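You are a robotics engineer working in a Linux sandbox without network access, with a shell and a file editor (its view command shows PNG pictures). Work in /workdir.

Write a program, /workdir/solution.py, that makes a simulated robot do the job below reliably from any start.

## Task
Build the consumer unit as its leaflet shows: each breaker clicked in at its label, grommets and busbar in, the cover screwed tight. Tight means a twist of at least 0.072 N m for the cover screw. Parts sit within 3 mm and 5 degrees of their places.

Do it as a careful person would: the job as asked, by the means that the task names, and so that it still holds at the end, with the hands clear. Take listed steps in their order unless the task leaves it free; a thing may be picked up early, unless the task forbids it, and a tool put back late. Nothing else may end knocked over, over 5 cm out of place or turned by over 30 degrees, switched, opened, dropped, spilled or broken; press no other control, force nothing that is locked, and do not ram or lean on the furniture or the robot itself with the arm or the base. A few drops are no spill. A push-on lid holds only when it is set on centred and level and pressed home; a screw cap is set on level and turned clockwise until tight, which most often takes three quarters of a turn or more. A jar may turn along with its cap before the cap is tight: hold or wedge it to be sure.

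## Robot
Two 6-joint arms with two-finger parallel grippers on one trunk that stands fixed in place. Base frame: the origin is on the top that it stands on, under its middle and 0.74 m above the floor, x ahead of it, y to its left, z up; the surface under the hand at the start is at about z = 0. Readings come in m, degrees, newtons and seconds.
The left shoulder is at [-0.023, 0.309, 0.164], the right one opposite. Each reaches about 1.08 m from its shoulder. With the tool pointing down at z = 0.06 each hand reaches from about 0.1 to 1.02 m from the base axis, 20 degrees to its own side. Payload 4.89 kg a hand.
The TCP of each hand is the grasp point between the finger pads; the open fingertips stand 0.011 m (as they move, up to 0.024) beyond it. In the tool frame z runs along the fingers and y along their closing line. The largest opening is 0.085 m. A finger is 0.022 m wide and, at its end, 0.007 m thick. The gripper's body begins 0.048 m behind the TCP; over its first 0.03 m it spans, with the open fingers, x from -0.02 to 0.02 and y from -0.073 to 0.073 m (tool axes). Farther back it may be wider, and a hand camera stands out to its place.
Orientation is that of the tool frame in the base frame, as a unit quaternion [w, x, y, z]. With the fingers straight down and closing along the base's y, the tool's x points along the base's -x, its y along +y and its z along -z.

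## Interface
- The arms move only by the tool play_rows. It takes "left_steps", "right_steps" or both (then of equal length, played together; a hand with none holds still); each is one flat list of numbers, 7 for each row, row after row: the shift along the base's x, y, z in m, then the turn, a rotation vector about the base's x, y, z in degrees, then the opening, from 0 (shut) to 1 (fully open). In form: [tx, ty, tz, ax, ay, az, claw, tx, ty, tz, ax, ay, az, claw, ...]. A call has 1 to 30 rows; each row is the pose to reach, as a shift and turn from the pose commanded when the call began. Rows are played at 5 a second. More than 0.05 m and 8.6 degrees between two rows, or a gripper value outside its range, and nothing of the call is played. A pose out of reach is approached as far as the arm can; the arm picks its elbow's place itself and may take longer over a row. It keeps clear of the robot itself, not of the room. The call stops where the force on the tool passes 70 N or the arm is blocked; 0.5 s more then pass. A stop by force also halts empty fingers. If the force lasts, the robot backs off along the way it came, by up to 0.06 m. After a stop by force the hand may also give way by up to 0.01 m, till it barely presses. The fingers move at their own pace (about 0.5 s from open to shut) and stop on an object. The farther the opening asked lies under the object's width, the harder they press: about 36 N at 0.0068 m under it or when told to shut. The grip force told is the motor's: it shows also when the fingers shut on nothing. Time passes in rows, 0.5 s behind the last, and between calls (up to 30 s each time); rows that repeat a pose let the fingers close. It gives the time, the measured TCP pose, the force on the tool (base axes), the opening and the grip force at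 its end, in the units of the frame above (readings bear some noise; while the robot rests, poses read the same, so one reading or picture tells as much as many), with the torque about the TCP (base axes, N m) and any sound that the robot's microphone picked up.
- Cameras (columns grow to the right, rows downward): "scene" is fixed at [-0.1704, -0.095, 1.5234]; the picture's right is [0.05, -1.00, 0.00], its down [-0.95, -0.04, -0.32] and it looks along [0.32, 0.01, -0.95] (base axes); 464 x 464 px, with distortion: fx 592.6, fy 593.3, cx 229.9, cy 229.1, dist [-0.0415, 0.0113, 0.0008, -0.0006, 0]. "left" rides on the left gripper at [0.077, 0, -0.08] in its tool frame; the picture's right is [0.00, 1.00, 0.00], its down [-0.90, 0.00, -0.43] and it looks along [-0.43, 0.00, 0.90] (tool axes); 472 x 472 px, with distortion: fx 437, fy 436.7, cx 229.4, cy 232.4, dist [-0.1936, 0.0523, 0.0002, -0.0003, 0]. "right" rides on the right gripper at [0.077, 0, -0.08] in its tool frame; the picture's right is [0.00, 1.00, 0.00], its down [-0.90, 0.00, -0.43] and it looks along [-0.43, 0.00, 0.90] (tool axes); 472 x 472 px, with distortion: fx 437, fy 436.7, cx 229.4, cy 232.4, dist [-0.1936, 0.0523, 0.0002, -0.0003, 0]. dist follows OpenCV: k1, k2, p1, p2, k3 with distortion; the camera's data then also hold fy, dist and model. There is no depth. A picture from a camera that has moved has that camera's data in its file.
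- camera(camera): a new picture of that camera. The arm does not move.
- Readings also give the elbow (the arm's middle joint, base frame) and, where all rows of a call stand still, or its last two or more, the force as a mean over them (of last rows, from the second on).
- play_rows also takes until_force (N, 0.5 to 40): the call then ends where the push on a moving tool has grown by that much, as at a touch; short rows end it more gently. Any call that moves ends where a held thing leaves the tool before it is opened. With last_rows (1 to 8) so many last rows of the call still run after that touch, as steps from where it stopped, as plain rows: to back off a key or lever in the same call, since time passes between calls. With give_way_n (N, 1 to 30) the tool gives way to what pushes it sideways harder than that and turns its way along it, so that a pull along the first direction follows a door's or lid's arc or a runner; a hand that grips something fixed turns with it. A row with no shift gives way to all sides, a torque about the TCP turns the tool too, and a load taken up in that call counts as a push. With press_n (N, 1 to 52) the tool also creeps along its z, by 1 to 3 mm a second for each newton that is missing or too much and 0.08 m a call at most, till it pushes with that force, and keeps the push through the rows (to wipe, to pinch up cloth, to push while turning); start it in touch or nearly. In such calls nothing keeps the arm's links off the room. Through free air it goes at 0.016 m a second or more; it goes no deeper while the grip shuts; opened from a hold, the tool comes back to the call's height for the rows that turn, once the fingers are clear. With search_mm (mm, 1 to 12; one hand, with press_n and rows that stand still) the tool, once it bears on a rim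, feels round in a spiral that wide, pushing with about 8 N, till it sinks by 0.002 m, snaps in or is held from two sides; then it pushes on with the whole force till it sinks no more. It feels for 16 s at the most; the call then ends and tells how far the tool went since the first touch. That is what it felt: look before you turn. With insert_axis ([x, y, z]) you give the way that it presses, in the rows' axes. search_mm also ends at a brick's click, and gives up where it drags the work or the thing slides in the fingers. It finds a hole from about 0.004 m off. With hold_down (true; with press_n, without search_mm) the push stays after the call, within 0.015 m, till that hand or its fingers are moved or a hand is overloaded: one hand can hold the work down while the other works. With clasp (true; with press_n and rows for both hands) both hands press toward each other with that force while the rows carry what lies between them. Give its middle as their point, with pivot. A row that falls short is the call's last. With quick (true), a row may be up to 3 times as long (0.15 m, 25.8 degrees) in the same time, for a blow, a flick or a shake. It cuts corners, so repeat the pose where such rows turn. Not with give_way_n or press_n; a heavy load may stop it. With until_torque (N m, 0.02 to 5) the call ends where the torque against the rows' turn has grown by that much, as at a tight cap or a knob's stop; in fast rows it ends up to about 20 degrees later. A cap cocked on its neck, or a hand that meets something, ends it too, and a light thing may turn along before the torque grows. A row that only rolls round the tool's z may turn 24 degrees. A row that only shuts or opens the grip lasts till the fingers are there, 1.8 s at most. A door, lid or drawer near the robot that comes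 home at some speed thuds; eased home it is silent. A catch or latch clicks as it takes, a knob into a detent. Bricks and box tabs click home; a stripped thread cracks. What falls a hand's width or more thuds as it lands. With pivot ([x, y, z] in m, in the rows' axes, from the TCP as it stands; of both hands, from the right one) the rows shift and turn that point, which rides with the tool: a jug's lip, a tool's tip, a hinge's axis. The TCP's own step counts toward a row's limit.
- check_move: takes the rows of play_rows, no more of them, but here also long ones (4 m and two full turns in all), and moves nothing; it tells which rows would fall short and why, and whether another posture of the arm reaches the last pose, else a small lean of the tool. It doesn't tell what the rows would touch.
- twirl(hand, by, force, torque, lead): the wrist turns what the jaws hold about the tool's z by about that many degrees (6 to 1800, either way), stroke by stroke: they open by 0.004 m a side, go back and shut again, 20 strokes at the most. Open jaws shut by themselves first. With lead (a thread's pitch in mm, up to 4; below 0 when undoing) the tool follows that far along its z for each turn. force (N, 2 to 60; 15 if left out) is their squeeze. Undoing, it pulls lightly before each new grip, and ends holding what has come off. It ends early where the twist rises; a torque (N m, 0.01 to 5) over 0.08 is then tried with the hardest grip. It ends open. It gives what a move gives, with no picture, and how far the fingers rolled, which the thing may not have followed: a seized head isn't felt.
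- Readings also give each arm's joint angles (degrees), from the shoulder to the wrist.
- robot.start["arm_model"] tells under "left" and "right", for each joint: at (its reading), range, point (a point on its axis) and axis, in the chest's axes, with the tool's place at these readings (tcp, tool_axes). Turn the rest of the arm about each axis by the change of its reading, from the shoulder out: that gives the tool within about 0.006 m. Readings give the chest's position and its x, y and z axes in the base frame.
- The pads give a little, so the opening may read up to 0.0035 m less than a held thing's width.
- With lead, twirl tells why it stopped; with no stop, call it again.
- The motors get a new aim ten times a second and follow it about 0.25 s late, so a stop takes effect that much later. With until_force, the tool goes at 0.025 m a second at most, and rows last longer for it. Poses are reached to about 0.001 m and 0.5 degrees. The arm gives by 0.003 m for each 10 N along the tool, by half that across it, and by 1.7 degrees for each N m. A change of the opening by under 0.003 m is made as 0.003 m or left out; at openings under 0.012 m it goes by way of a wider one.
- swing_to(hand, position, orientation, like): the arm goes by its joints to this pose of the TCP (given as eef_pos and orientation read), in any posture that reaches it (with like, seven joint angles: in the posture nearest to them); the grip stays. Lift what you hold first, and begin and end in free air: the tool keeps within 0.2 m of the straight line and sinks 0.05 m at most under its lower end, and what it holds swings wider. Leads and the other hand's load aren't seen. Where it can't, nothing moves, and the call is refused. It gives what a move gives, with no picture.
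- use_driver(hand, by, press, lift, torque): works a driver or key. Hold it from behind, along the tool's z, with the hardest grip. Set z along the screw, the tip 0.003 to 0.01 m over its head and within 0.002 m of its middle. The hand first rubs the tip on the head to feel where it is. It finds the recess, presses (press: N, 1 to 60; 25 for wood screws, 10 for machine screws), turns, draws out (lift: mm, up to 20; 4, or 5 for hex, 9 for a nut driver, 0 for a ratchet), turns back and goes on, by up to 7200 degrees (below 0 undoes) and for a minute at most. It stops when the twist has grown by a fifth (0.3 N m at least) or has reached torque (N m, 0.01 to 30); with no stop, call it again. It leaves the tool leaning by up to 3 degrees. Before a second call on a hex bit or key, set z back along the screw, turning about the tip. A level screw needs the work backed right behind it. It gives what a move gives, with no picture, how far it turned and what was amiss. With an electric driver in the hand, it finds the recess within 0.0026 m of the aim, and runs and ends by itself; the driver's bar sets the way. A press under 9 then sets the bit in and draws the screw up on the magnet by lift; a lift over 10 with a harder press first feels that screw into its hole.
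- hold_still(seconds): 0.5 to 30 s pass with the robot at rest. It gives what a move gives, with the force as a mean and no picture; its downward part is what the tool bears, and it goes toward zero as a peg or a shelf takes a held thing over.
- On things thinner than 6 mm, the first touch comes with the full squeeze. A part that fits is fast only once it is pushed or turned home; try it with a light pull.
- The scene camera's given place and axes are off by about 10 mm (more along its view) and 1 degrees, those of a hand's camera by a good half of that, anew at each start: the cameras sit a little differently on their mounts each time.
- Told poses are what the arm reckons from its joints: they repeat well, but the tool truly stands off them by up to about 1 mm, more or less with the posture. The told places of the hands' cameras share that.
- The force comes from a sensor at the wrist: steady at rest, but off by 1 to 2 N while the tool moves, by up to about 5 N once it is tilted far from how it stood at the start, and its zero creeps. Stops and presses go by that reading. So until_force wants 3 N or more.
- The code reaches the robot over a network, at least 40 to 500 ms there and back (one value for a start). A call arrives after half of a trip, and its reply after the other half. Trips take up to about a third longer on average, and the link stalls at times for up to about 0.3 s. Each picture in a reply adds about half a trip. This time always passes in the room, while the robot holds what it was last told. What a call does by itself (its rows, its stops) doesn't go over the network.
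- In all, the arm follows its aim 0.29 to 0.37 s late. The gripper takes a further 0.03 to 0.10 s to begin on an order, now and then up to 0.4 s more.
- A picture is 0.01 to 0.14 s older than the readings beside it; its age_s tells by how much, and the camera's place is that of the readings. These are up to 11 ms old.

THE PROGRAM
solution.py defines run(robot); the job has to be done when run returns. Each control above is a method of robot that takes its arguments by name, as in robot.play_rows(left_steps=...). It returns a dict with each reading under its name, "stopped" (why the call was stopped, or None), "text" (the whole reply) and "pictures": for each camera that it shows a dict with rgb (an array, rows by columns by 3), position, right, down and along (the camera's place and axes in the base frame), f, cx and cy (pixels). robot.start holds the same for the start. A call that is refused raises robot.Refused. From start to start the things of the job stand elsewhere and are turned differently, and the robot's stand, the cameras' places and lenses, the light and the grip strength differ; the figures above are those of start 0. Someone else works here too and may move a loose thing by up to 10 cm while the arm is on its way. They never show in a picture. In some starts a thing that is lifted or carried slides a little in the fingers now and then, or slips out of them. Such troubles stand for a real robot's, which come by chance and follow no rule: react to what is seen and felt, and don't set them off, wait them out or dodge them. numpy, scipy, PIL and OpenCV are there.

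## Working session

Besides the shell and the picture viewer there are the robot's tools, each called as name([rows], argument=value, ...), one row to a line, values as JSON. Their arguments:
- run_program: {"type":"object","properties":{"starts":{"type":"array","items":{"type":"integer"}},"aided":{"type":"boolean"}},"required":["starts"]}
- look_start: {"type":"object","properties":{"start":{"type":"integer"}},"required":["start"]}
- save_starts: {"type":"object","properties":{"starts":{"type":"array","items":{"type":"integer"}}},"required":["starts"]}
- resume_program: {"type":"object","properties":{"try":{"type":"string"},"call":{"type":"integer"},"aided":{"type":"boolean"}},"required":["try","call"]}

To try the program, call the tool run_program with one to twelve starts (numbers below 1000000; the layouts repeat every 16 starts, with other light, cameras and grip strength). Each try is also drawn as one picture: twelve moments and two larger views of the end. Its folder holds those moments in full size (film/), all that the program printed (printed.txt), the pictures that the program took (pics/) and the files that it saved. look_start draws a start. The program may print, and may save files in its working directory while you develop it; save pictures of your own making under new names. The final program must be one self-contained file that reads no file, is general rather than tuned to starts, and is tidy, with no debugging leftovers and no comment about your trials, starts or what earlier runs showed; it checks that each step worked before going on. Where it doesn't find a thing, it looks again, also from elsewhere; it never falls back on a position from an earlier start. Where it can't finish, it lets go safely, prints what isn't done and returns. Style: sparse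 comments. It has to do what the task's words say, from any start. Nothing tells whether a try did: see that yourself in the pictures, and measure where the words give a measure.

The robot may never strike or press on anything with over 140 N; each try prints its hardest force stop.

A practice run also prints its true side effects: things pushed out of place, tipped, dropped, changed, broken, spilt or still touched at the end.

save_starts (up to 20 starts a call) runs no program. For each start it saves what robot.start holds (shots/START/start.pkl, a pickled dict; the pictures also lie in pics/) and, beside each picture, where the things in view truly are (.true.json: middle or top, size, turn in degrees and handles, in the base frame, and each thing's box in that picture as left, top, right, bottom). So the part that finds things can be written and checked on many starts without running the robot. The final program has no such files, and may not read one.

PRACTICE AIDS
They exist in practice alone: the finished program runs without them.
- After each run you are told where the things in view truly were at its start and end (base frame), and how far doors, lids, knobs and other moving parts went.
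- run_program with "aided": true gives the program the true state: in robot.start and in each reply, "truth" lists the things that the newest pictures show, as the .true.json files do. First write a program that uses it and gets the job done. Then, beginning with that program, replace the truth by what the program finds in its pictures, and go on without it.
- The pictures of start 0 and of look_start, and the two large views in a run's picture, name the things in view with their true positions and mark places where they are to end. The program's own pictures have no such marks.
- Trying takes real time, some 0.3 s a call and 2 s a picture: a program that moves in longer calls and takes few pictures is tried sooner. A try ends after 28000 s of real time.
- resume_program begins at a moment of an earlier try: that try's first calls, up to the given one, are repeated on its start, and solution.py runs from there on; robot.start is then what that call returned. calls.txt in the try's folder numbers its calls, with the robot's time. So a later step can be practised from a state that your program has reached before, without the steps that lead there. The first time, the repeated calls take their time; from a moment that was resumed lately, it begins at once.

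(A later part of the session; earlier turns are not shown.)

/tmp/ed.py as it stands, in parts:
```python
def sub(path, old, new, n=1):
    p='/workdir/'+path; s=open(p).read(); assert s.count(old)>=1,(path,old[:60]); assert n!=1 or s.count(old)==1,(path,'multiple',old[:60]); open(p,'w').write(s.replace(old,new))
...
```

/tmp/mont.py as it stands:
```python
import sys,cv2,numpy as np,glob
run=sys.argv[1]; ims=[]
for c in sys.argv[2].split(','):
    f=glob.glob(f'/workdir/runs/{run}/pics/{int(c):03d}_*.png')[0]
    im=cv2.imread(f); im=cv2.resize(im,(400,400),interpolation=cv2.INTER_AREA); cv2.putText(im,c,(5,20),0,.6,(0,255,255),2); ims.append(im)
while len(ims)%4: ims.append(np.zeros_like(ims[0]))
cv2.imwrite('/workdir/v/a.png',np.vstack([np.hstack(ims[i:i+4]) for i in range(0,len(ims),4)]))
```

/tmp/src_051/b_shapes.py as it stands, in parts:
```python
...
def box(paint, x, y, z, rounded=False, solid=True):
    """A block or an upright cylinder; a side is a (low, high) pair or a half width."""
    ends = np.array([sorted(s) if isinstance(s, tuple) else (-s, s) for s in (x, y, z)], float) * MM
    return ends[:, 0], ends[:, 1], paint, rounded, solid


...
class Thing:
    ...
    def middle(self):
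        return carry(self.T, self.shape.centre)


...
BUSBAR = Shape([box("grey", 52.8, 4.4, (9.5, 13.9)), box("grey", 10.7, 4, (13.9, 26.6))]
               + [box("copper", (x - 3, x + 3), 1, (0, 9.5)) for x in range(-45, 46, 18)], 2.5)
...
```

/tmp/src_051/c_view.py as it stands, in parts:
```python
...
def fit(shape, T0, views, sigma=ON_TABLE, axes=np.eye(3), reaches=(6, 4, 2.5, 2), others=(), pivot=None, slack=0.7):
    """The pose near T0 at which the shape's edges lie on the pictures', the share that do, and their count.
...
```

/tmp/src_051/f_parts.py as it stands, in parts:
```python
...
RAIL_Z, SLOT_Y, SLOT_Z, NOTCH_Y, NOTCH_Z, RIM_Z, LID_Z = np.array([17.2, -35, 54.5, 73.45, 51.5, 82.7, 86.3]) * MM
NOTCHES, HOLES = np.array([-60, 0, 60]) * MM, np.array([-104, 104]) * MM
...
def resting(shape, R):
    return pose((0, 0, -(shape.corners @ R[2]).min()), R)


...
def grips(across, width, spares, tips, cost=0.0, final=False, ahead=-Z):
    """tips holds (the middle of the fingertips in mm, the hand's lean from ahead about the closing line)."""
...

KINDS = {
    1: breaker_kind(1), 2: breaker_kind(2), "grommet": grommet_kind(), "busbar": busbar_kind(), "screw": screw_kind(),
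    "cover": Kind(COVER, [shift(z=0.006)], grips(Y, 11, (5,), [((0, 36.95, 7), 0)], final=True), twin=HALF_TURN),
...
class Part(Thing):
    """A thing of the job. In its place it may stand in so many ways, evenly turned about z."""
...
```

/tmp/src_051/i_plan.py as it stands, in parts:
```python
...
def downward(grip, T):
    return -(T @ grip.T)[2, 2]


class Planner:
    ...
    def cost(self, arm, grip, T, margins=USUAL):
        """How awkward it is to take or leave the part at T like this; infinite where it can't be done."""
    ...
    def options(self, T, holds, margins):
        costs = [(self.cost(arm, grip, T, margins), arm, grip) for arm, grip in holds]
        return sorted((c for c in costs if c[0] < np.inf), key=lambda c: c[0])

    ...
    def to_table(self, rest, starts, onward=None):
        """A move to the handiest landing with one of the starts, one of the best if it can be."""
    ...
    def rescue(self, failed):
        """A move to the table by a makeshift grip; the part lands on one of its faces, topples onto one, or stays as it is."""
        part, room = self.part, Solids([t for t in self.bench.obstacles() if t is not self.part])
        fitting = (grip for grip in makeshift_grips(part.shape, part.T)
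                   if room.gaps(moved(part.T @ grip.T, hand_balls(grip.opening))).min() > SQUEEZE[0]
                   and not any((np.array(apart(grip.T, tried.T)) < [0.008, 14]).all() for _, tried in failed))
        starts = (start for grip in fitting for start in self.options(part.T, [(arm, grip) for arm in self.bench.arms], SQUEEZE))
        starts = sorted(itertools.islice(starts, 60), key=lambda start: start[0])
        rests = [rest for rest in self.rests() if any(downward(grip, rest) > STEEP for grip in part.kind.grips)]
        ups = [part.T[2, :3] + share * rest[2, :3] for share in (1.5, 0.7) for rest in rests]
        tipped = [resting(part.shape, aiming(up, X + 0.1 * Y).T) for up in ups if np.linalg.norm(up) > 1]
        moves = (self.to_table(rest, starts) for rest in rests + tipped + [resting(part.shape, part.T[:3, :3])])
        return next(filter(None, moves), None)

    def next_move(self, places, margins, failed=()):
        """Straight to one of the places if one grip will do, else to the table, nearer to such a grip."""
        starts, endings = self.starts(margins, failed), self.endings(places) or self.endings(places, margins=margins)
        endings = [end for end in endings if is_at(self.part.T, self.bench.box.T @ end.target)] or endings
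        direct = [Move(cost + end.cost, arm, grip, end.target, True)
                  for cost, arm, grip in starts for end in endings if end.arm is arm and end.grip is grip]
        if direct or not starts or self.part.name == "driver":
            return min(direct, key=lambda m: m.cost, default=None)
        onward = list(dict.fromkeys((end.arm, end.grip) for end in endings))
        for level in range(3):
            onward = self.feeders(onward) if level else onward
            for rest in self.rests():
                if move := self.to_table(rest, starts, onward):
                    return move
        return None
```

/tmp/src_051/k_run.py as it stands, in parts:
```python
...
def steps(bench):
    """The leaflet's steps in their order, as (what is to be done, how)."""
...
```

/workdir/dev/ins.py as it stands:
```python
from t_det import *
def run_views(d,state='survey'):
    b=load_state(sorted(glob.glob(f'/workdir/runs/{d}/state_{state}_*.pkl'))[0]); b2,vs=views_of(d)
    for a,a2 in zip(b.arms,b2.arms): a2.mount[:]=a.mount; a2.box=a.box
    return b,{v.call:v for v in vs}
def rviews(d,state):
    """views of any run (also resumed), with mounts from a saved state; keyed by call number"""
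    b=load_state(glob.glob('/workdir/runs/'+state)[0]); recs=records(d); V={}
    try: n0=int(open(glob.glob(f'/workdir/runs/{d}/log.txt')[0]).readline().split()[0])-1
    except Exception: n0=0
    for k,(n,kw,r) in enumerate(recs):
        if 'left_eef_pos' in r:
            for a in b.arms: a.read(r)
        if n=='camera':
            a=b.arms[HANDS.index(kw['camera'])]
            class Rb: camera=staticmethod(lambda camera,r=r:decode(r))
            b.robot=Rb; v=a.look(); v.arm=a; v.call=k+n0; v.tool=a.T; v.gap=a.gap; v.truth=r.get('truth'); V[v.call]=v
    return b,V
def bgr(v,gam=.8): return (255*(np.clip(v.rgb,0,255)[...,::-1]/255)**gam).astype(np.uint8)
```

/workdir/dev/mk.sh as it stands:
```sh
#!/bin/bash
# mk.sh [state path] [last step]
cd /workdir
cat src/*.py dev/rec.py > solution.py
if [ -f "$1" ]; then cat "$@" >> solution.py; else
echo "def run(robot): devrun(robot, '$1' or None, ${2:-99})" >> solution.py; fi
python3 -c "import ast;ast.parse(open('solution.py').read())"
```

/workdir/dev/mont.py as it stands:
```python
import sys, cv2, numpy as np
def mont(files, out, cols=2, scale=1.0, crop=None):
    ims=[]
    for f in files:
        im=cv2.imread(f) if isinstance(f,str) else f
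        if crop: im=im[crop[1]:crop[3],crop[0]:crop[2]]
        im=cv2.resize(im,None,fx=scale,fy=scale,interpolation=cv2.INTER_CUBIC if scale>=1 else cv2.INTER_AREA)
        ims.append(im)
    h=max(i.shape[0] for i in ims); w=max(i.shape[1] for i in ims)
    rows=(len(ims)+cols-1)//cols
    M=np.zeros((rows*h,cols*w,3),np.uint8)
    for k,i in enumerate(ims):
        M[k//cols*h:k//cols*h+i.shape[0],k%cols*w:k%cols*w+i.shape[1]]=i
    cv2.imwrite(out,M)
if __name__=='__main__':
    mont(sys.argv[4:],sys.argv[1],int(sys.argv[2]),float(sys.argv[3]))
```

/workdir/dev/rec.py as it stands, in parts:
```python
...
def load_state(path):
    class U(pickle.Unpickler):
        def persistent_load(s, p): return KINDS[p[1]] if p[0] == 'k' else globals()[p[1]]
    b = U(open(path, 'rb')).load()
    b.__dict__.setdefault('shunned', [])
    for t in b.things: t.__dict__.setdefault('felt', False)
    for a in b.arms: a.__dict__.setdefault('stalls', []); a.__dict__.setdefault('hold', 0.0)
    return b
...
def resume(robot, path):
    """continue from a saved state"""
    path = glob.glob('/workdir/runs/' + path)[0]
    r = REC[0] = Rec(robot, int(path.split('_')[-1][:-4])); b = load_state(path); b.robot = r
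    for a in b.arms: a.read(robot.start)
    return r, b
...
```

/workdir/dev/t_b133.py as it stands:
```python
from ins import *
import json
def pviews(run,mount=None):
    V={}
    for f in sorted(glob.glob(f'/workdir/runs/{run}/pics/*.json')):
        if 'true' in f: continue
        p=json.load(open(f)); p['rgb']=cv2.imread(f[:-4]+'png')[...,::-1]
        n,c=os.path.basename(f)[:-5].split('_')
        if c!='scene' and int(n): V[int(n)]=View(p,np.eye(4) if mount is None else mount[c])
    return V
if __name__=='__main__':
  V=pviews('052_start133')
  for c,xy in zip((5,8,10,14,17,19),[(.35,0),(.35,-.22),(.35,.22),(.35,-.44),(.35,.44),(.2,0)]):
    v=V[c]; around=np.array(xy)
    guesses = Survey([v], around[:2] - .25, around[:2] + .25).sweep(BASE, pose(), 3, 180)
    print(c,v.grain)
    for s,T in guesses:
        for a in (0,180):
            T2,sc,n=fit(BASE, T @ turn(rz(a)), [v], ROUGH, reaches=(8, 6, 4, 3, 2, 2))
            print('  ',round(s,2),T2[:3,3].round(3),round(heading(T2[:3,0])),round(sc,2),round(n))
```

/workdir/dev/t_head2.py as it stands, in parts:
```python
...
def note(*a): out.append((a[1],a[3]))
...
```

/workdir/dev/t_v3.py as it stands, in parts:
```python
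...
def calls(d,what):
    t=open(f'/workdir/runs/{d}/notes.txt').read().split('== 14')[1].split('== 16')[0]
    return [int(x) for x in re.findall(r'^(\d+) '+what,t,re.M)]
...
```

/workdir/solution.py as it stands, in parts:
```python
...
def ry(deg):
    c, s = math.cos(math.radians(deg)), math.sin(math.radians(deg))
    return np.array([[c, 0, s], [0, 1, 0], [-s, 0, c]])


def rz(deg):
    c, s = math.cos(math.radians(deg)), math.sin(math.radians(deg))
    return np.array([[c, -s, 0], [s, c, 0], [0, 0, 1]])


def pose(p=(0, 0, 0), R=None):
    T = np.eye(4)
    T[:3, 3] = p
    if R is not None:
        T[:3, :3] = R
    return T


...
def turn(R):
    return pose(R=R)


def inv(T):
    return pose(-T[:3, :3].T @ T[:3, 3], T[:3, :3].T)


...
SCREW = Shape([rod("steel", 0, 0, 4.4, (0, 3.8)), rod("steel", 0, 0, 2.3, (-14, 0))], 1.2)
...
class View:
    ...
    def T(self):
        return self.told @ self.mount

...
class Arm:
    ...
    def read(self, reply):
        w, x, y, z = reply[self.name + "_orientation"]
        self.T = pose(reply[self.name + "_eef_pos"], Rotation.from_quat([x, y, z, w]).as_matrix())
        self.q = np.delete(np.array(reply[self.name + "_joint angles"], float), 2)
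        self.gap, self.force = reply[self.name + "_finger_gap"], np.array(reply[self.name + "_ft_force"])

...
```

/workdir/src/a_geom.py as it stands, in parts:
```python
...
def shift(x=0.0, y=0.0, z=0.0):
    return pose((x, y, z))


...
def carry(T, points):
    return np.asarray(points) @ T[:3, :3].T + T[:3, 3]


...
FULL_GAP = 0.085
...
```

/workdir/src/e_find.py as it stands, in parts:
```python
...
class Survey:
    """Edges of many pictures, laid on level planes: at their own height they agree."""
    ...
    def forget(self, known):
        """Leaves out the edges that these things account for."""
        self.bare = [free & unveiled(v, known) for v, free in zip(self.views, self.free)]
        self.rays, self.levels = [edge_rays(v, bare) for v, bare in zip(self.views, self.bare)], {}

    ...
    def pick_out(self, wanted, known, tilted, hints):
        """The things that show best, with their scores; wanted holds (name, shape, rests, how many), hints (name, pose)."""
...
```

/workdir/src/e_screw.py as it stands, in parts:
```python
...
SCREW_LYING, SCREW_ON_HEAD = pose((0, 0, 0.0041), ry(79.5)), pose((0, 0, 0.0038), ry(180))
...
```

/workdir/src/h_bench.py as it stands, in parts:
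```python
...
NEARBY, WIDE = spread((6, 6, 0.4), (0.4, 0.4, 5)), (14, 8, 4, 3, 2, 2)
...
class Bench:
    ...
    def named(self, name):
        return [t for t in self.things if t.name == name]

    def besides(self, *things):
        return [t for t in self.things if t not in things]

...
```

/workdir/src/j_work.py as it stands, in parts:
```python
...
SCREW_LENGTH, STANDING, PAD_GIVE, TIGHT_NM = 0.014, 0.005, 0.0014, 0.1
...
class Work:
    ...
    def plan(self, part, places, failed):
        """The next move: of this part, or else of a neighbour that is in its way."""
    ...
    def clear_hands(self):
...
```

```bash
cd /workdir; grep -h " gap " runs/04*/notes.txt | awk '$4==0.0046' | head -5; python3 - <<'E'
exec(open('/tmp/ed.py').read())
sub('src/f_parts.py','''KINDS = {
''','''def shank_grips():
    """Ways to take a screw that stands on its head."""
    holds = grips(Y, 4.6, (6,), [((1.5, 0, 7.6), 40)])
    for grip in holds:
        grip.T = inv(SCREW_ON_HEAD) @ grip.T
    return holds


KINDS = {
''')
sub('src/i_plan.py','''    def next_move(self''','''    def lay_down(self, margins):
        """A move that takes a screw that stands on its head and leaves it on its side."""
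        holds, tipped = list(itertools.product(self.bench.arms, shank_grips())), pose(0.0055 * Z, ry(-80)) @ SCREW_ON_HEAD
        places = [self.part.T @ turn(rz(yaw)) for yaw in range(0, 360, 30)]
        self.part.T = min(places, key=lambda T: min(self.cost(*hold, T, margins) for hold in holds))
        return self.to_table(tipped, self.options(self.part.T, holds, margins))

    def next_move(self''')
sub('src/i_plan.py','''        starts, endings = self.starts(margins, failed), self''','''        if self.part.shape is SCREW and self.part.T[2, 2] < -0.9:
            return self.lay_down(margins)
        starts, endings = self.starts(margins, failed), self''')
E
dev/mk.sh '' 0; tail -2 solution.py; sed -n 1,40p dev/chaos.py
```

```text
378 gap 0.0081 0.0046
398 gap 0.0041 0.0046
410 gap 0.0038 0.0046
458 gap 0.004 0.0046
379 gap 0.0035 0.0046
    if last == 99: Work(b).clear_hands()
def run(robot): devrun(robot, '' or None, 0)
CH = {'at': None}
def arm_chaos(robot, chance, near=0.16):
    rng = np.random.default_rng(int(np.asarray(robot.start['pictures']['scene']['rgb'], np.int64).sum()) + SALT) if robot.start.get('pictures') else np.random.default_rng(SALT)
    orig, seat, stand = Arm.play, Work.seat, Work.stand_in_hole
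    seen = set()
    def prime(part, move):
        CH['at'] = None
        key = part.name if part.name in chance else 'breaker'
        if id(part) not in seen and rng.random() < chance[key]:
            goal = (move.arm.box @ move.target)[:3, 3]
            CH['at'] = (goal, 0.01, rng.uniform(0.01, 0.08)) if rng.random() < 0.25 else (goal, rng.uniform(0.01, near), 1)
        seen.add(id(part))
    def play(self, poses, **o):
        if self.load and CH['at'] is not None:
            goal, d, h = CH['at']
            fine = [self.T] + list(poses)
            for k, (A, B) in enumerate(zip(fine, fine[1:])):
                for t in np.linspace(0.1, 1, 10):
                    P = blend(A, B, t); v = (P @ self.load.T)[:3, 3] - goal
                    if np.hypot(v[0], v[1]) < d and v[2] < h and (P @ self.load.T)[2, 3] > 0.06 * (h == 1):
                        CH['at'] = None
                        reply = orig(self, list(poses[:k]) + [P], **o)
                        if reply['stopped']: return reply
                        load, self.load = self.load, None
                        note('DROP', load.name, (inv(self.box) @ self.T @ load.T)[:3, 3] / MM)
                        self.opening = min(self.gap + 0.008, FULL_GAP); orig(self, [self.T] * 4); self.opening = 0; self.load = load
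                        return orig(self, [self.T] * 4)
        return orig(self, poses, **o)
    Arm.play = play
    def seat2(self, part, move, fitting): prime(part, move); return seat(self, part, move, fitting)
    def stand2(self, part, move): prime(part, move); return stand(self, part, move)
    Work.seat, Work.stand_in_hole = seat2, stand2
```

run_program(starts=[132,133], aided=true)

```text
start 132: the program ran to its end; ended at 89 s after 53 calls; force stops 0; side effects: none; picture: runs/053_start132/film.png
truly, at the start (base frame, m): comb busbar middle [0.161, -0.038, 0.014], turned -83.0 degrees; cable grommet middle [0.145, 0.254, 0.015], turned 129.0 degrees; cable grommet middle [0.094, 0.112, 0.015], turned 75.0 degrees; cable grommet middle [0.098, 0.013, 0.015], turned -172.0 degrees; consumer unit cover middle [0.35, 0.3, 0.013], turned -106.0 degrees; main switch middle [0.347, -0.442, 0.018], turned -132.0 degrees; earth leakage breaker middle [0.092, -0.128, 0.018], turned 18.0 degrees; oven breaker middle [0.21, -0.208, 0.041], turned -71.0 degrees; hob breaker middle [0.44, -0.195, 0.041], turned -103.0 degrees; socket breaker middle [0.366, -0.362, 0.041], turned -111.0 degrees; fan breaker middle [0.219, -0.307, 0.041], turned -93.0 degrees; lighting breaker middle [0.336, -0.225, 0.041], turned -94.0 degrees; blanking piece middle [0.227, -0.392, 0.036], turned -123.0 degrees; cover screw middle [0.193, 0.358, 0.004], turned 67.0 degrees; consumer unit leaflet middle [0.614, 0.016, 0.133], turned -92.0 degrees; electric cross screwdriver middle [0.502, -0.294, 0.159], turned -80.0 degrees
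truly, at the end (base frame, m): comb busbar middle [0.161, -0.038, 0.014], turned -83.0 degrees; cable grommet middle [0.145, 0.254, 0.015], turned 129.0 degrees; cable grommet middle [0.094, 0.112, 0.015], turned 75.0 degrees; consumer unit cover middle [0.35, 0.3, 0.013], turned -106.0 degrees; main switch middle [0.347, -0.442, 0.018], turned -132.0 degrees; oven breaker middle [0.21, -0.208, 0.041], turned -71.0 degrees; hob breaker middle [0.44, -0.195, 0.041], turned -103.0 degrees; socket breaker middle [0.366, -0.362, 0.041], turned -111.0 degrees; fan breaker middle [0.219, -0.307, 0.041], turned -93.0 degrees; lighting breaker middle [0.336, -0.225, 0.041], turned -94.0 degrees; blanking piece middle [0.227, -0.392, 0.036], turned -123.0 degrees; cover screw middle [0.193, 0.358, 0.004], turned 67.0 degrees; cover screw middle [0.129, 0.213, 0.003], turned 109.0 degrees; electric cross screwdriver middle [0.502, -0.294, 0.159], turned -80.0 degrees; way bar (green end pushed in: it drives in; red: o middle [0.498, -0.294, 0.108], slid to 0.005 (shut -0.005, open 0.005)
truly, parts that move: way bar (green end pushed in: it drives in; red: o slides from -5 (shut) to 5 (open) mm: 5 at the start, 5 to 5 on the way, 5 at the end

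start 133: the program ran to its end; ended at 118 s after 56 calls; force stops 0; side effects: none; picture: runs/053_start133/film.png
truly, at the start (base frame, m): comb busbar middle [0.128, -0.077, 0.014], turned 109.0 degrees; cable grommet middle [0.129, 0.079, 0.015], turned 105.0 degrees; cable grommet middle [0.178, 0.1, 0.015], turned -120.0 degrees; consumer unit cover middle [0.346, 0.303, 0.013], turned 106.0 degrees; main switch middle [0.446, -0.407, 0.018], turned 55.0 degrees; earth leakage breaker middle [0.159, -0.204, 0.018], turned -20.0 degrees; oven breaker middle [0.321, -0.326, 0.041], turned -88.0 degrees; hob breaker middle [0.285, -0.198, 0.041], turned -77.0 degrees; socket breaker middle [0.286, -0.407, 0.041], turned -103.0 degrees; fan breaker middle [0.256, -0.252, 0.041], turned -80.0 degrees; lighting breaker middle [0.415, -0.193, 0.041], turned -108.0 degrees; electric cross screwdriver middle [0.522, -0.266, 0.159], turned -94.0 degrees; consumer unit leaflet middle [0.57, 0.082, 0.133], turned -88.0 degrees; tool block middle [0.523, -0.266, 0.035], turned -94.0 degrees; box leaflet middle [0.831, -0.19, 0.133], turned 90.0 degrees
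truly, at the end (base frame, m): comb busbar middle [0.128, -0.077, 0.014], turned 109.0 degrees; cable grommet middle [0.129, 0.079, 0.015], turned 105.0 degrees; cable grommet middle [0.178, 0.1, 0.015], turned -120.0 degrees; consumer unit cover middle [0.346, 0.303, 0.013], turned 106.0 degrees; main switch middle [0.446, -0.407, 0.018], turned 55.0 degrees; earth leakage breaker middle [0.159, -0.204, 0.018], turned -20.0 degrees; oven breaker middle [0.321, -0.326, 0.041], turned -88.0 degrees; hob breaker middle [0.285, -0.198, 0.041], turned -77.0 degrees; socket breaker middle [0.286, -0.407, 0.041], turned -103.0 degrees; fan breaker middle [0.256, -0.252, 0.041], turned -80.0 degrees; lighting breaker middle [0.415, -0.193, 0.041], turned -108.0 degrees; blanking piece middle [0.19, -0.322, 0.036], turned -114.0 degrees; electric cross screwdriver middle [0.522, -0.266, 0.159], turned -94.0 degrees; tool block middle [0.523, -0.266, 0.035], turned -94.0 degrees
truly, parts that move: way bar (green end pushed in: it drives in; red: o slides from -5 (shut) to 5 (open) mm: 5 at the start, 5 to 5 on the way, 5 at the end; electric cross screwdriver shaft turns from 0 (shut) to 360 (open) degrees: 0 at the start, 0 to 0 on the way, 0 at the end
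```

```bash
cd /workdir; ls runs/053*; cat runs/053_start133/notes.txt | tail -5; awk '$3=="camera"{print $1}' runs/052_start132/calls.txt | wc -l; awk '$1>=690 && $1<=712' runs/052_start132/calls.txt | tr '\n' ';'; python3 - <<'E'
import glob,json
# map picture numbers onto calls
fs=sorted(int(f.split('/')[-1][:3]) for f in glob.glob('/workdir/runs/052_start132/pics/*.png'))[3:]
cs=[l.split() for l in open('/workdir/runs/052_start132/calls.txt') if l.split()[-1]=='camera']
print(len(fs),len(cs)); print([(f,c[0],c[1]) for f,c in zip(fs,cs) if 750<f<776])
E
```

```text
runs/053_start132:
calls.txt
film
film.png
log.txt
notes.txt
pics
printed.txt
rec.pkl
solution.py
state_00_53.pkl

runs/053_start133:
calls.txt
film
film.png
log.txt
notes.txt
pics
printed.txt
rec.pkl
solution.py
state_00_56.pkl
56    best
56 driver 0.63
56    best
56    best
56 == DONE 117 110 58 375
0
690 1847.8 s play_rows;691 1847.9 s camera;692 1850.7 s play_rows;693 1850.7 s camera;694 1867.6 s play_rows;695 1873.0 s play_rows;696 1873.0 s camera;697 1876.1 s play_rows;698 1878.8 s play_rows;699 1878.8 s camera;700 1881.6 s play_rows;701 1883.3 s play_rows;702 1885.0 s play_rows;703 1886.7 s play_rows;704 1888.4 s play_rows;705 1890.2 s play_rows;706 1891.7 s play_rows;707 1895.7 s play_rows;708 1897.1 s play_rows;709 1898.2 s play_rows;710 1898.3 s camera;711 1900.9 s play_rows;712 1901.0 s camera;251 251
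[(751, '691', '1847.9'), (753, '693', '1850.7'), (756, '696', '1873.0'), (759, '699', '1878.8'), (770, '710', '1898.3'), (772, '712', '1901.0'), (775, '714', '1903.6')]
```

```bash
cd /workdir; cat > /tmp/r132.py <<'E'
def run(robot):
    r, b = resume(robot, '053_start132/state_00*'); r.n = 709
    B = b.box.T; ks = iter(NOTCHES)
    for t in b.things:
        if not isinstance(t, Part): continue
        if t.name == 'grommet': t.T, t.done = B @ shift(next(ks), NOTCH_Y, NOTCH_Z), True
        elif t.name in b.labels: t.T, t.done = B @ shift(b.labels[t.name], 0, RAIL_Z), True
        elif t.name == 'busbar': t.T, t.done = B @ shift(0, SLOT_Y, SLOT_Z), True
        elif t.name == 'cover': t.T, t.done = B @ shift(z=RIM_Z), True
    s = Part('screw', 72); s.T, s.done = B @ shift(HOLES[1], 0, LID_Z + STANDING), True; b.things.append(s)
    b.specks = [np.array([0.325, 0.24, 0.003])]
    for a in b.arms: a.opening = FULL_GAP
    for name, step in steps(b)[15:]: note('==', name); step()
    Work(b).clear_hands()
E
dev/mk.sh /tmp/r132.py
```

```text
(no output)
```

resume_program(try="052_start132", call=709, aided=true)

```text
start 132: the program ran to its end; ended at 2166 s after 89 calls; force stops 0; side effects: none; picture: runs/054_start132/film.png
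truly, at the start (base frame, m): comb busbar middle [0.161, -0.038, 0.014], turned -83.0 degrees; cable grommet middle [0.145, 0.254, 0.015], turned 129.0 degrees; cable grommet middle [0.094, 0.112, 0.015], turned 75.0 degrees; cable grommet middle [0.098, 0.013, 0.015], turned -172.0 degrees; consumer unit cover middle [0.35, 0.3, 0.013], turned -106.0 degrees; main switch middle [0.347, -0.442, 0.018], turned -132.0 degrees; earth leakage breaker middle [0.092, -0.128, 0.018], turned 18.0 degrees; oven breaker middle [0.21, -0.208, 0.041], turned -71.0 degrees; hob breaker middle [0.44, -0.195, 0.041], turned -103.0 degrees; socket breaker middle [0.366, -0.362, 0.041], turned -111.0 degrees; fan breaker middle [0.219, -0.307, 0.041], turned -93.0 degrees; lighting breaker middle [0.336, -0.225, 0.041], turned -94.0 degrees; blanking piece middle [0.227, -0.392, 0.036], turned -123.0 degrees; cover screw middle [0.193, 0.358, 0.004], turned 67.0 degrees; consumer unit leaflet middle [0.614, 0.016, 0.133], turned -92.0 degrees; electric cross screwdriver middle [0.502, -0.294, 0.159], turned -80.0 degrees
truly, at the end (base frame, m): cable grommet middle [0.429, -0.075, 0.067], turned 90.0 degrees; cable grommet middle [0.429, -0.014, 0.067], turned 90.0 degrees; cable grommet middle [0.429, 0.045, 0.067], turned -90.0 degrees; consumer unit cover middle [0.355, -0.015, 0.09], turned -90.0 degrees; main switch middle [0.355, 0.057, 0.058], turned -90.0 degrees; earth leakage breaker middle [0.355, 0.021, 0.058], turned -90.0 degrees; oven breaker middle [0.355, -0.006, 0.058], turned -90.0 degrees; hob breaker middle [0.355, -0.024, 0.058], turned -90.0 degrees; socket breaker middle [0.355, -0.042, 0.058], turned -90.0 degrees; fan breaker middle [0.355, -0.06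, 0.058], turned -90.0 degrees; lighting breaker middle [0.355, -0.078, 0.058], turned -90.0 degrees; blanking piece middle [0.355, -0.096, 0.053], turned 90.0 degrees; cover screw middle [0.355, 0.089, 0.081], turned 116.0 degrees; cover screw middle [0.355, -0.119, 0.081], turned 164.0 degrees
truly, parts that move: way bar (green end pushed in: it drives in; red: o slides from -5 (shut) to 5 (open) mm: 5 at the start, 5 to 5 on the way, 5 at the end; electric cross screwdriver shaft turns from 0 (shut) to 360 (open) degrees: 0 at the start, 0 to 0 on the way, 0 at the end
```

```bash
cd /workdir; cut -c1-150 runs/054_start132/notes.txt | head -70
```

```text
709 == screw 2
713    lying 0.56 standing 0.73
713 speck [0.32, 0.24, 0.0] 0.73
713 plan screw left False -0.57 0.77
715    lying 0.8 standing 0.89
715 locate screw 0.89 [0.0, 0.0, 0.0] 0.0 
718    lying 0.62 standing 0.88
718 locate screw 0.88 [0.3, 0.9, 0.0] 0.0 
724 down [0.14, 0.07, -0.6] 0.29
725 gap 0.0039 0.0046
730 set [0.0, -0.26, -0.64]
736    lying 0.74 standing 0.68
736 speck [0.34, 0.22, 0.0] 0.74
736 plan screw left True 1.0 1.0
739    lying 0.87 standing 0.82
739 locate screw 0.86 [0.0, 0.0, 0.0] 0.0 
742    lying 0.8 standing 0.64
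742 locate screw 0.8 [-0.7, -3.7, 0.0] 0.0 
745 down [0.01, -0.22, -0.86] 0.17
746 gap 0.009 0.0089
749 box 0.71 315.8 [-0.31, -0.14, -0.1]
751 box 0.7 358.4 [-0.38, -0.24, -0.12]
753 level -0.77 toward [0.01, -0.98]
759 probe [0.0, 0.0] [0.6, -0.3, -8.2]
761 == tightening
761 plan driver right True 0.33 1.0
766 locate driver 0.6 [0.57, 0.02, -0.04] 0.43 
769 locate driver 0.6 [-0.27, 0.64, -0.68] 0.32 
769 down [-0.26, 0.41, 0.37] 0.6
770 gap 0.0421 0.042
773    firm 0.57 slid 0.65
773 in hand 0.65 [-1.47, -1.8, 1.76] [0.54, -0.43, -0.25]
773 box 0.75 170.8 [-0.22, 0.08, 0.31]
775 gauge [-0.1, -0.6, -3.1] [-1.3, 0.8, -2.3]
777    firm 0.57 slid 0.65
777 in hand 0.65 [-0.59, -0.22, 1.94] [0.03, -0.06, -0.05]
777 box 0.76 174.8 [-0.09, 0.27, 0.29]
779 drive the twist has grown click [-2.6, -2.7, -17.4]
783    firm 0.62 slid 0.62
783 in hand 0.62 [0.44, 0.31, 0.18] [-0.03, 0.03, -0.02]
783 box 0.78 102.6 [-0.31, 0.38, 0.22]
785 gauge [0.23, -1.02, -2.83] [-1.7, 0.9, -2.6]
787    firm 0.61 slid 0.63
787 in hand 0.61 [0.17, 0.32, 0.7] [-0.09, -0.01, -0.17]
787 box 0.78 101.6 [-0.29, 0.29, 0.24]
789 drive the twist has grown click [-1.0, 0.5, -15.9]
793    firm 0.64 slid 0.64
793 in hand 0.64 [-0.21, -0.53, 0.28] [0.06, -0.06, 0.08]
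794 home [-1.1, -0.85, -1.14]
```

```bash
cd /workdir; dev/mk.sh; python3 - <<'E' > /tmp/l
import glob
fs=sorted(int(f.split('/')[-1][:3]) for f in glob.glob('/workdir/runs/052_start132/pics/*.png'))[3:]
cs=[l.split() for l in open('/workdir/runs/052_start132/calls.txt') if l.split()[-1]=='camera']
s=[f for f,c in zip(fs,cs) if 980<float(c[1])<1600]
print(','.join(map(str,s[::len(s)//20+1])))
E
cat /tmp/l; sed -i 's/(400,400)/(320,320)/; s/%4/%5/; s/i+4/i+5/; s/len(ims),4/len(ims),5/' /tmp/mont.py; python3 /tmp/mont.py 052_start132 $(cat /tmp/l)
```

```text
422,433,447,463,473,487,503,512,527,542,552,566,582,591,602,618,631,654
```

View /workdir/v/a.png

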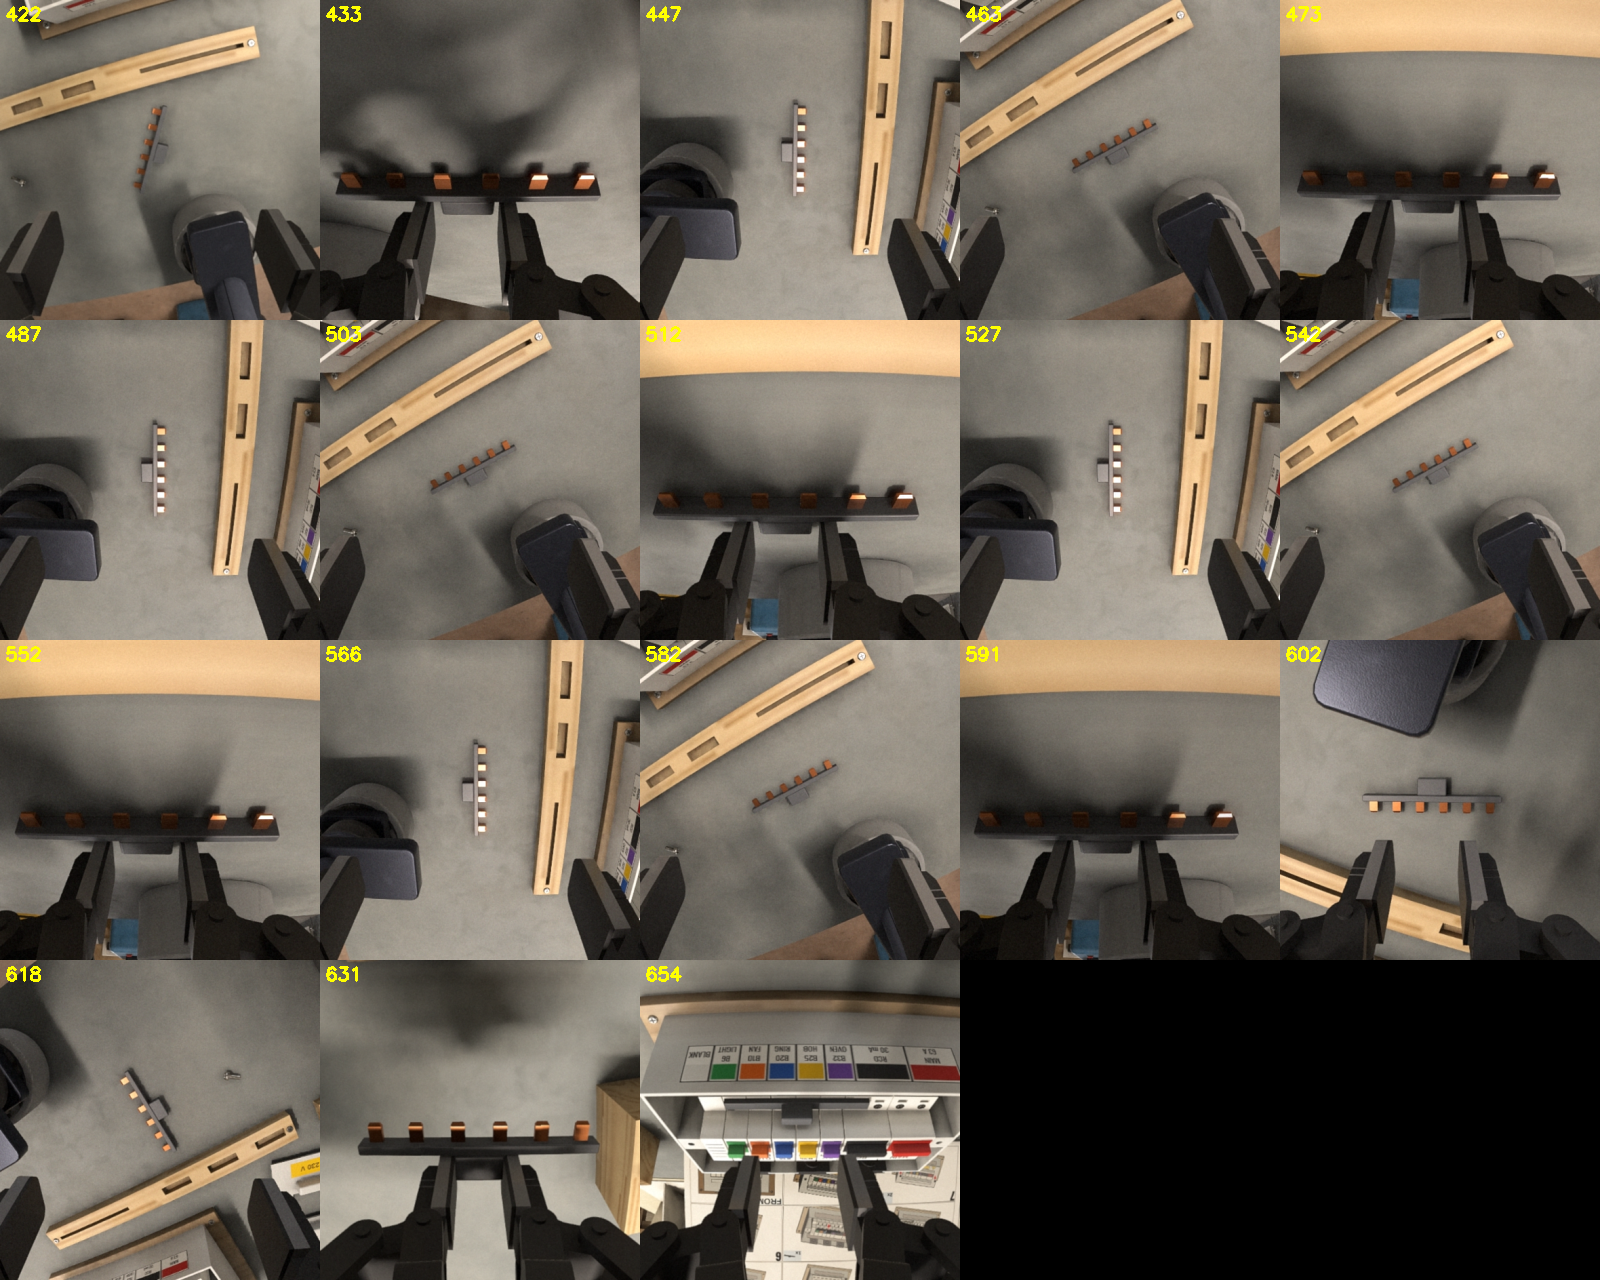

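```bash
cd /workdir; l=$(ls runs/052_start132/pics | grep png | awk -F_ '$1>=395 && $1<=475{printf "%d,",$1}'); echo $l; python3 /tmp/mont.py 052_start132 ${l%,}; grep -n "BUSBAR = " -A4 src/b_shapes.py
```

```text
395,397,399,401,404,409,415,422,424,426,430,433,437,443,445,447,450,453,457,463,465,467,469,473,
156:BUSBAR = Shape([box("grey", 52.8, 4.4, (9.5, 13.9)), box("grey", 10.7, 4, (13.9, 26.6))]
157-               + [box("copper", (x - 3, x + 3), 1, (0, 9.5)) for x in range(-45, 46, 18)], 2.5)
158-SCREW = Shape([rod("steel", 0, 0, 4.4, (0, 3.8)), rod("steel", 0, 0, 2.3, (-14, 0))], 1.2)
159-RACK = Shape([box("wood", 170, 16, (0, 14)), patch("copper", (45.5, 154.5), 2.2, 14)]
160-             + [patch("copper", (x - 18, x + 18), 5, 14) for x in (-140, -80, -20)], 6)
```

View /workdir/v/a.png

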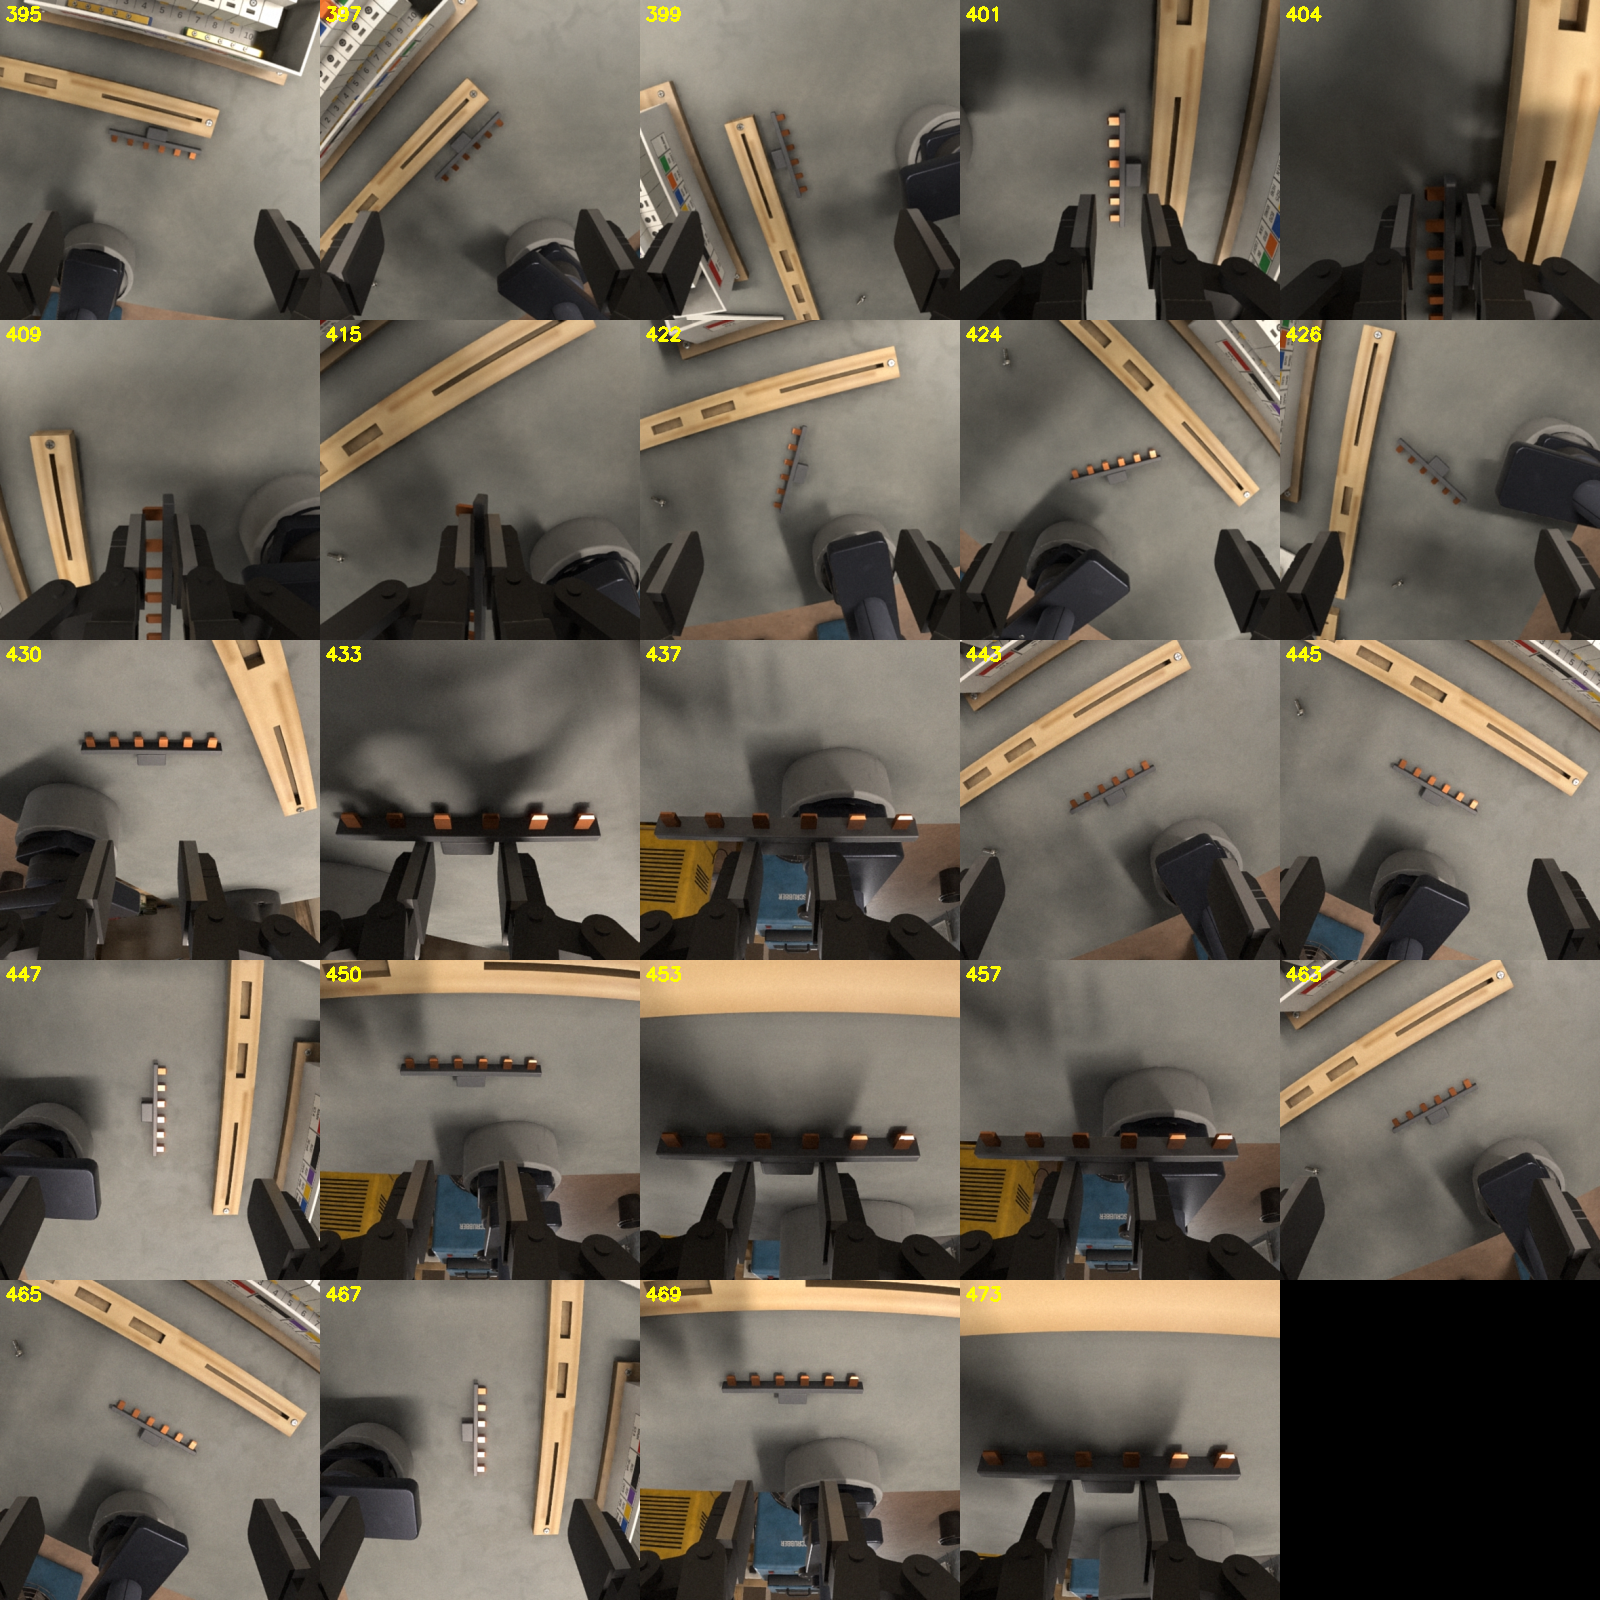

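```bash
cd /workdir/dev; cat > t_loop.py <<'E'
from t_b133 import *
b=load_state(glob.glob('/workdir/runs/053_start132/state_00*')[0])
mount={a.name:a.mount for a in b.arms}; V=pviews('052_start132',mount)
B = b.box.T; ks = iter(NOTCHES)
for t in b.things:
    if t.name == 'grommet': t.T, t.done = B @ shift(next(ks), NOTCH_Y, NOTCH_Z), True
    elif t.name in b.labels: t.T, t.done = B @ shift(b.labels[t.name], 0, RAIL_Z), True
bus=b.named('busbar')[0]
print([os.path.basename(f) for f in glob.glob('/workdir/runs/052_start132/pics/4[345]*.png')])
for cs in [(422,424,426),(443,445,447),(463,465,467)]:
    vs=[V[c] for c in cs]; S=Survey(vs,(0.05,-0.15),(0.25,0.15)); S.forget(b.besides(bus))
    best=S.pick_out([(bus.kind,BUSBAR,bus.kind.rests,1)],b.besides(bus)+b.stands,True,[])
    bus.T=best[0][1].T; print(cs,round(best[0][0],2),bus.middle.round(3),bus.T[:3,2].round(2))
    t=time.time(); thing,m=Work(b).plan(bus,[shift(-0.018,SLOT_Y,SLOT_Z)],[])
    print(m.arm.name,m.final,round(m.cost,2),bus.kind.grips.index(m.grip) if m.grip in bus.kind.grips else None,round(downward(m.grip,bus.T),2),carry(m.target,BUSBAR.centre).round(3),m.target[:3,2].round(2),round(time.time()-t))
    for c in cs[-1:]:
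        k=[x for x in V if x>c][:3]; 
        for x in k:
            T,s,n=fit(BUSBAR,bus.T,[V[x]],NEARBY,reaches=WIDE,slack=0); print('   ',x,round(s,2),round(n),V[x].T[:3,2].round(2))
E
export OMP_NUM_THREADS=1 OPENBLAS_NUM_THREADS=1; python3 t_loop.py
```

```text
['447_left.png', '453_left.png', '430_left.png', '433_left.png', '437_left.png', '443_left.png', '445_left.png', '457_left.png', '450_left.png']
(422, 424, 426) 0.71 [0.121 0.042 0.004] [-0.49 -0.87  0.  ]
left False 8.92 None 0.87 [0.12  0.042 0.004] [-1.  0.  0.] 5
    430 0.73 240 [-0.42 -0.71 -0.57]
    433 0.59 243 [-0.41 -0.71 -0.56]
    437 0.15 140 [-0.82  0.   -0.57]
(443, 445, 447) 0.73 [0.12  0.041 0.005] [-1.  0.  0.]
left False 8.41 None 0.87 [0.12  0.042 0.004] [-1.  0.  0.] 5
    450 0.72 241 [-0.82  0.   -0.58]
    453 0.55 243 [-0.82  0.01 -0.57]
    457 0.14 211 [-0.82  0.   -0.57]
(463, 465, 467) 0.73 [0.12  0.041 0.005] [-1. -0.  0.]
left False 8.41 None 0.87 [0.12  0.042 0.004] [-1.  0.  0.] 5
    469 0.75 241 [-0.82  0.01 -0.57]
    473 0.55 243 [-0.83  0.01 -0.56]
    477 0.13 212 [-0.83  0.01 -0.56]
```

```bash
cd /workdir; python3 - <<'E'
exec(open('/tmp/ed.py').read())
sub('src/i_plan.py','''        moves = (self.to_table(rest, starts) for rest in rests + tipped + [resting(part.shape, part.T[:3, :3])])
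        return next(filter(None, moves), None)
''','''        aims = list(itertools.product(([hold for hold in self.holds if hold[1].final], self.holds), rests))
        aims += [(None, rest) for rest in rests + tipped + [resting(part.shape, part.T[:3, :3])]]
        self.bench.shunned.append(part.middle)
        return next(filter(None, (self.to_table(rest, starts, onward) for onward, rest in aims)), None)
''')
E
cd dev; export OMP_NUM_THREADS=1 OPENBLAS_NUM_THREADS=1; sed -i 's/^    for c in cs\[-1:\]:/    bus.T=m.target; thing,m=Work(b).plan(bus,[shift(-0.018,SLOT_Y,SLOT_Z)],[]); print("   then",m.arm.name,m.final,round(m.cost,2)); b.shunned.clear()\n    for c in []:/' t_loop.py; python3 t_loop.py; cd ..; dev/mk.sh
```

```text
['447_left.png', '453_left.png', '430_left.png', '433_left.png', '437_left.png', '443_left.png', '445_left.png', '457_left.png', '450_left.png']
(422, 424, 426) 0.71 [0.121 0.042 0.004] [-0.49 -0.87  0.  ]
left False 10.41 None 1.0 [ 0.12  -0.038  0.004] [ 0.5  -0.87  0.  ] 4
   then left True 4.07
(443, 445, 447) 0.73 [0.12  0.041 0.005] [-1.  0.  0.]
right False 8.11 None 0.97 [ 0.12  -0.138  0.004] [ 0.87 -0.5   0.  ] 4
   then left True 4.1
(463, 465, 467) 0.73 [0.12  0.041 0.005] [-1. -0.  0.]
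right False 8.07 None 0.97 [ 0.12  -0.138  0.004] [ 0.87 -0.5   0.  ] 4
   then left True 4.1
```

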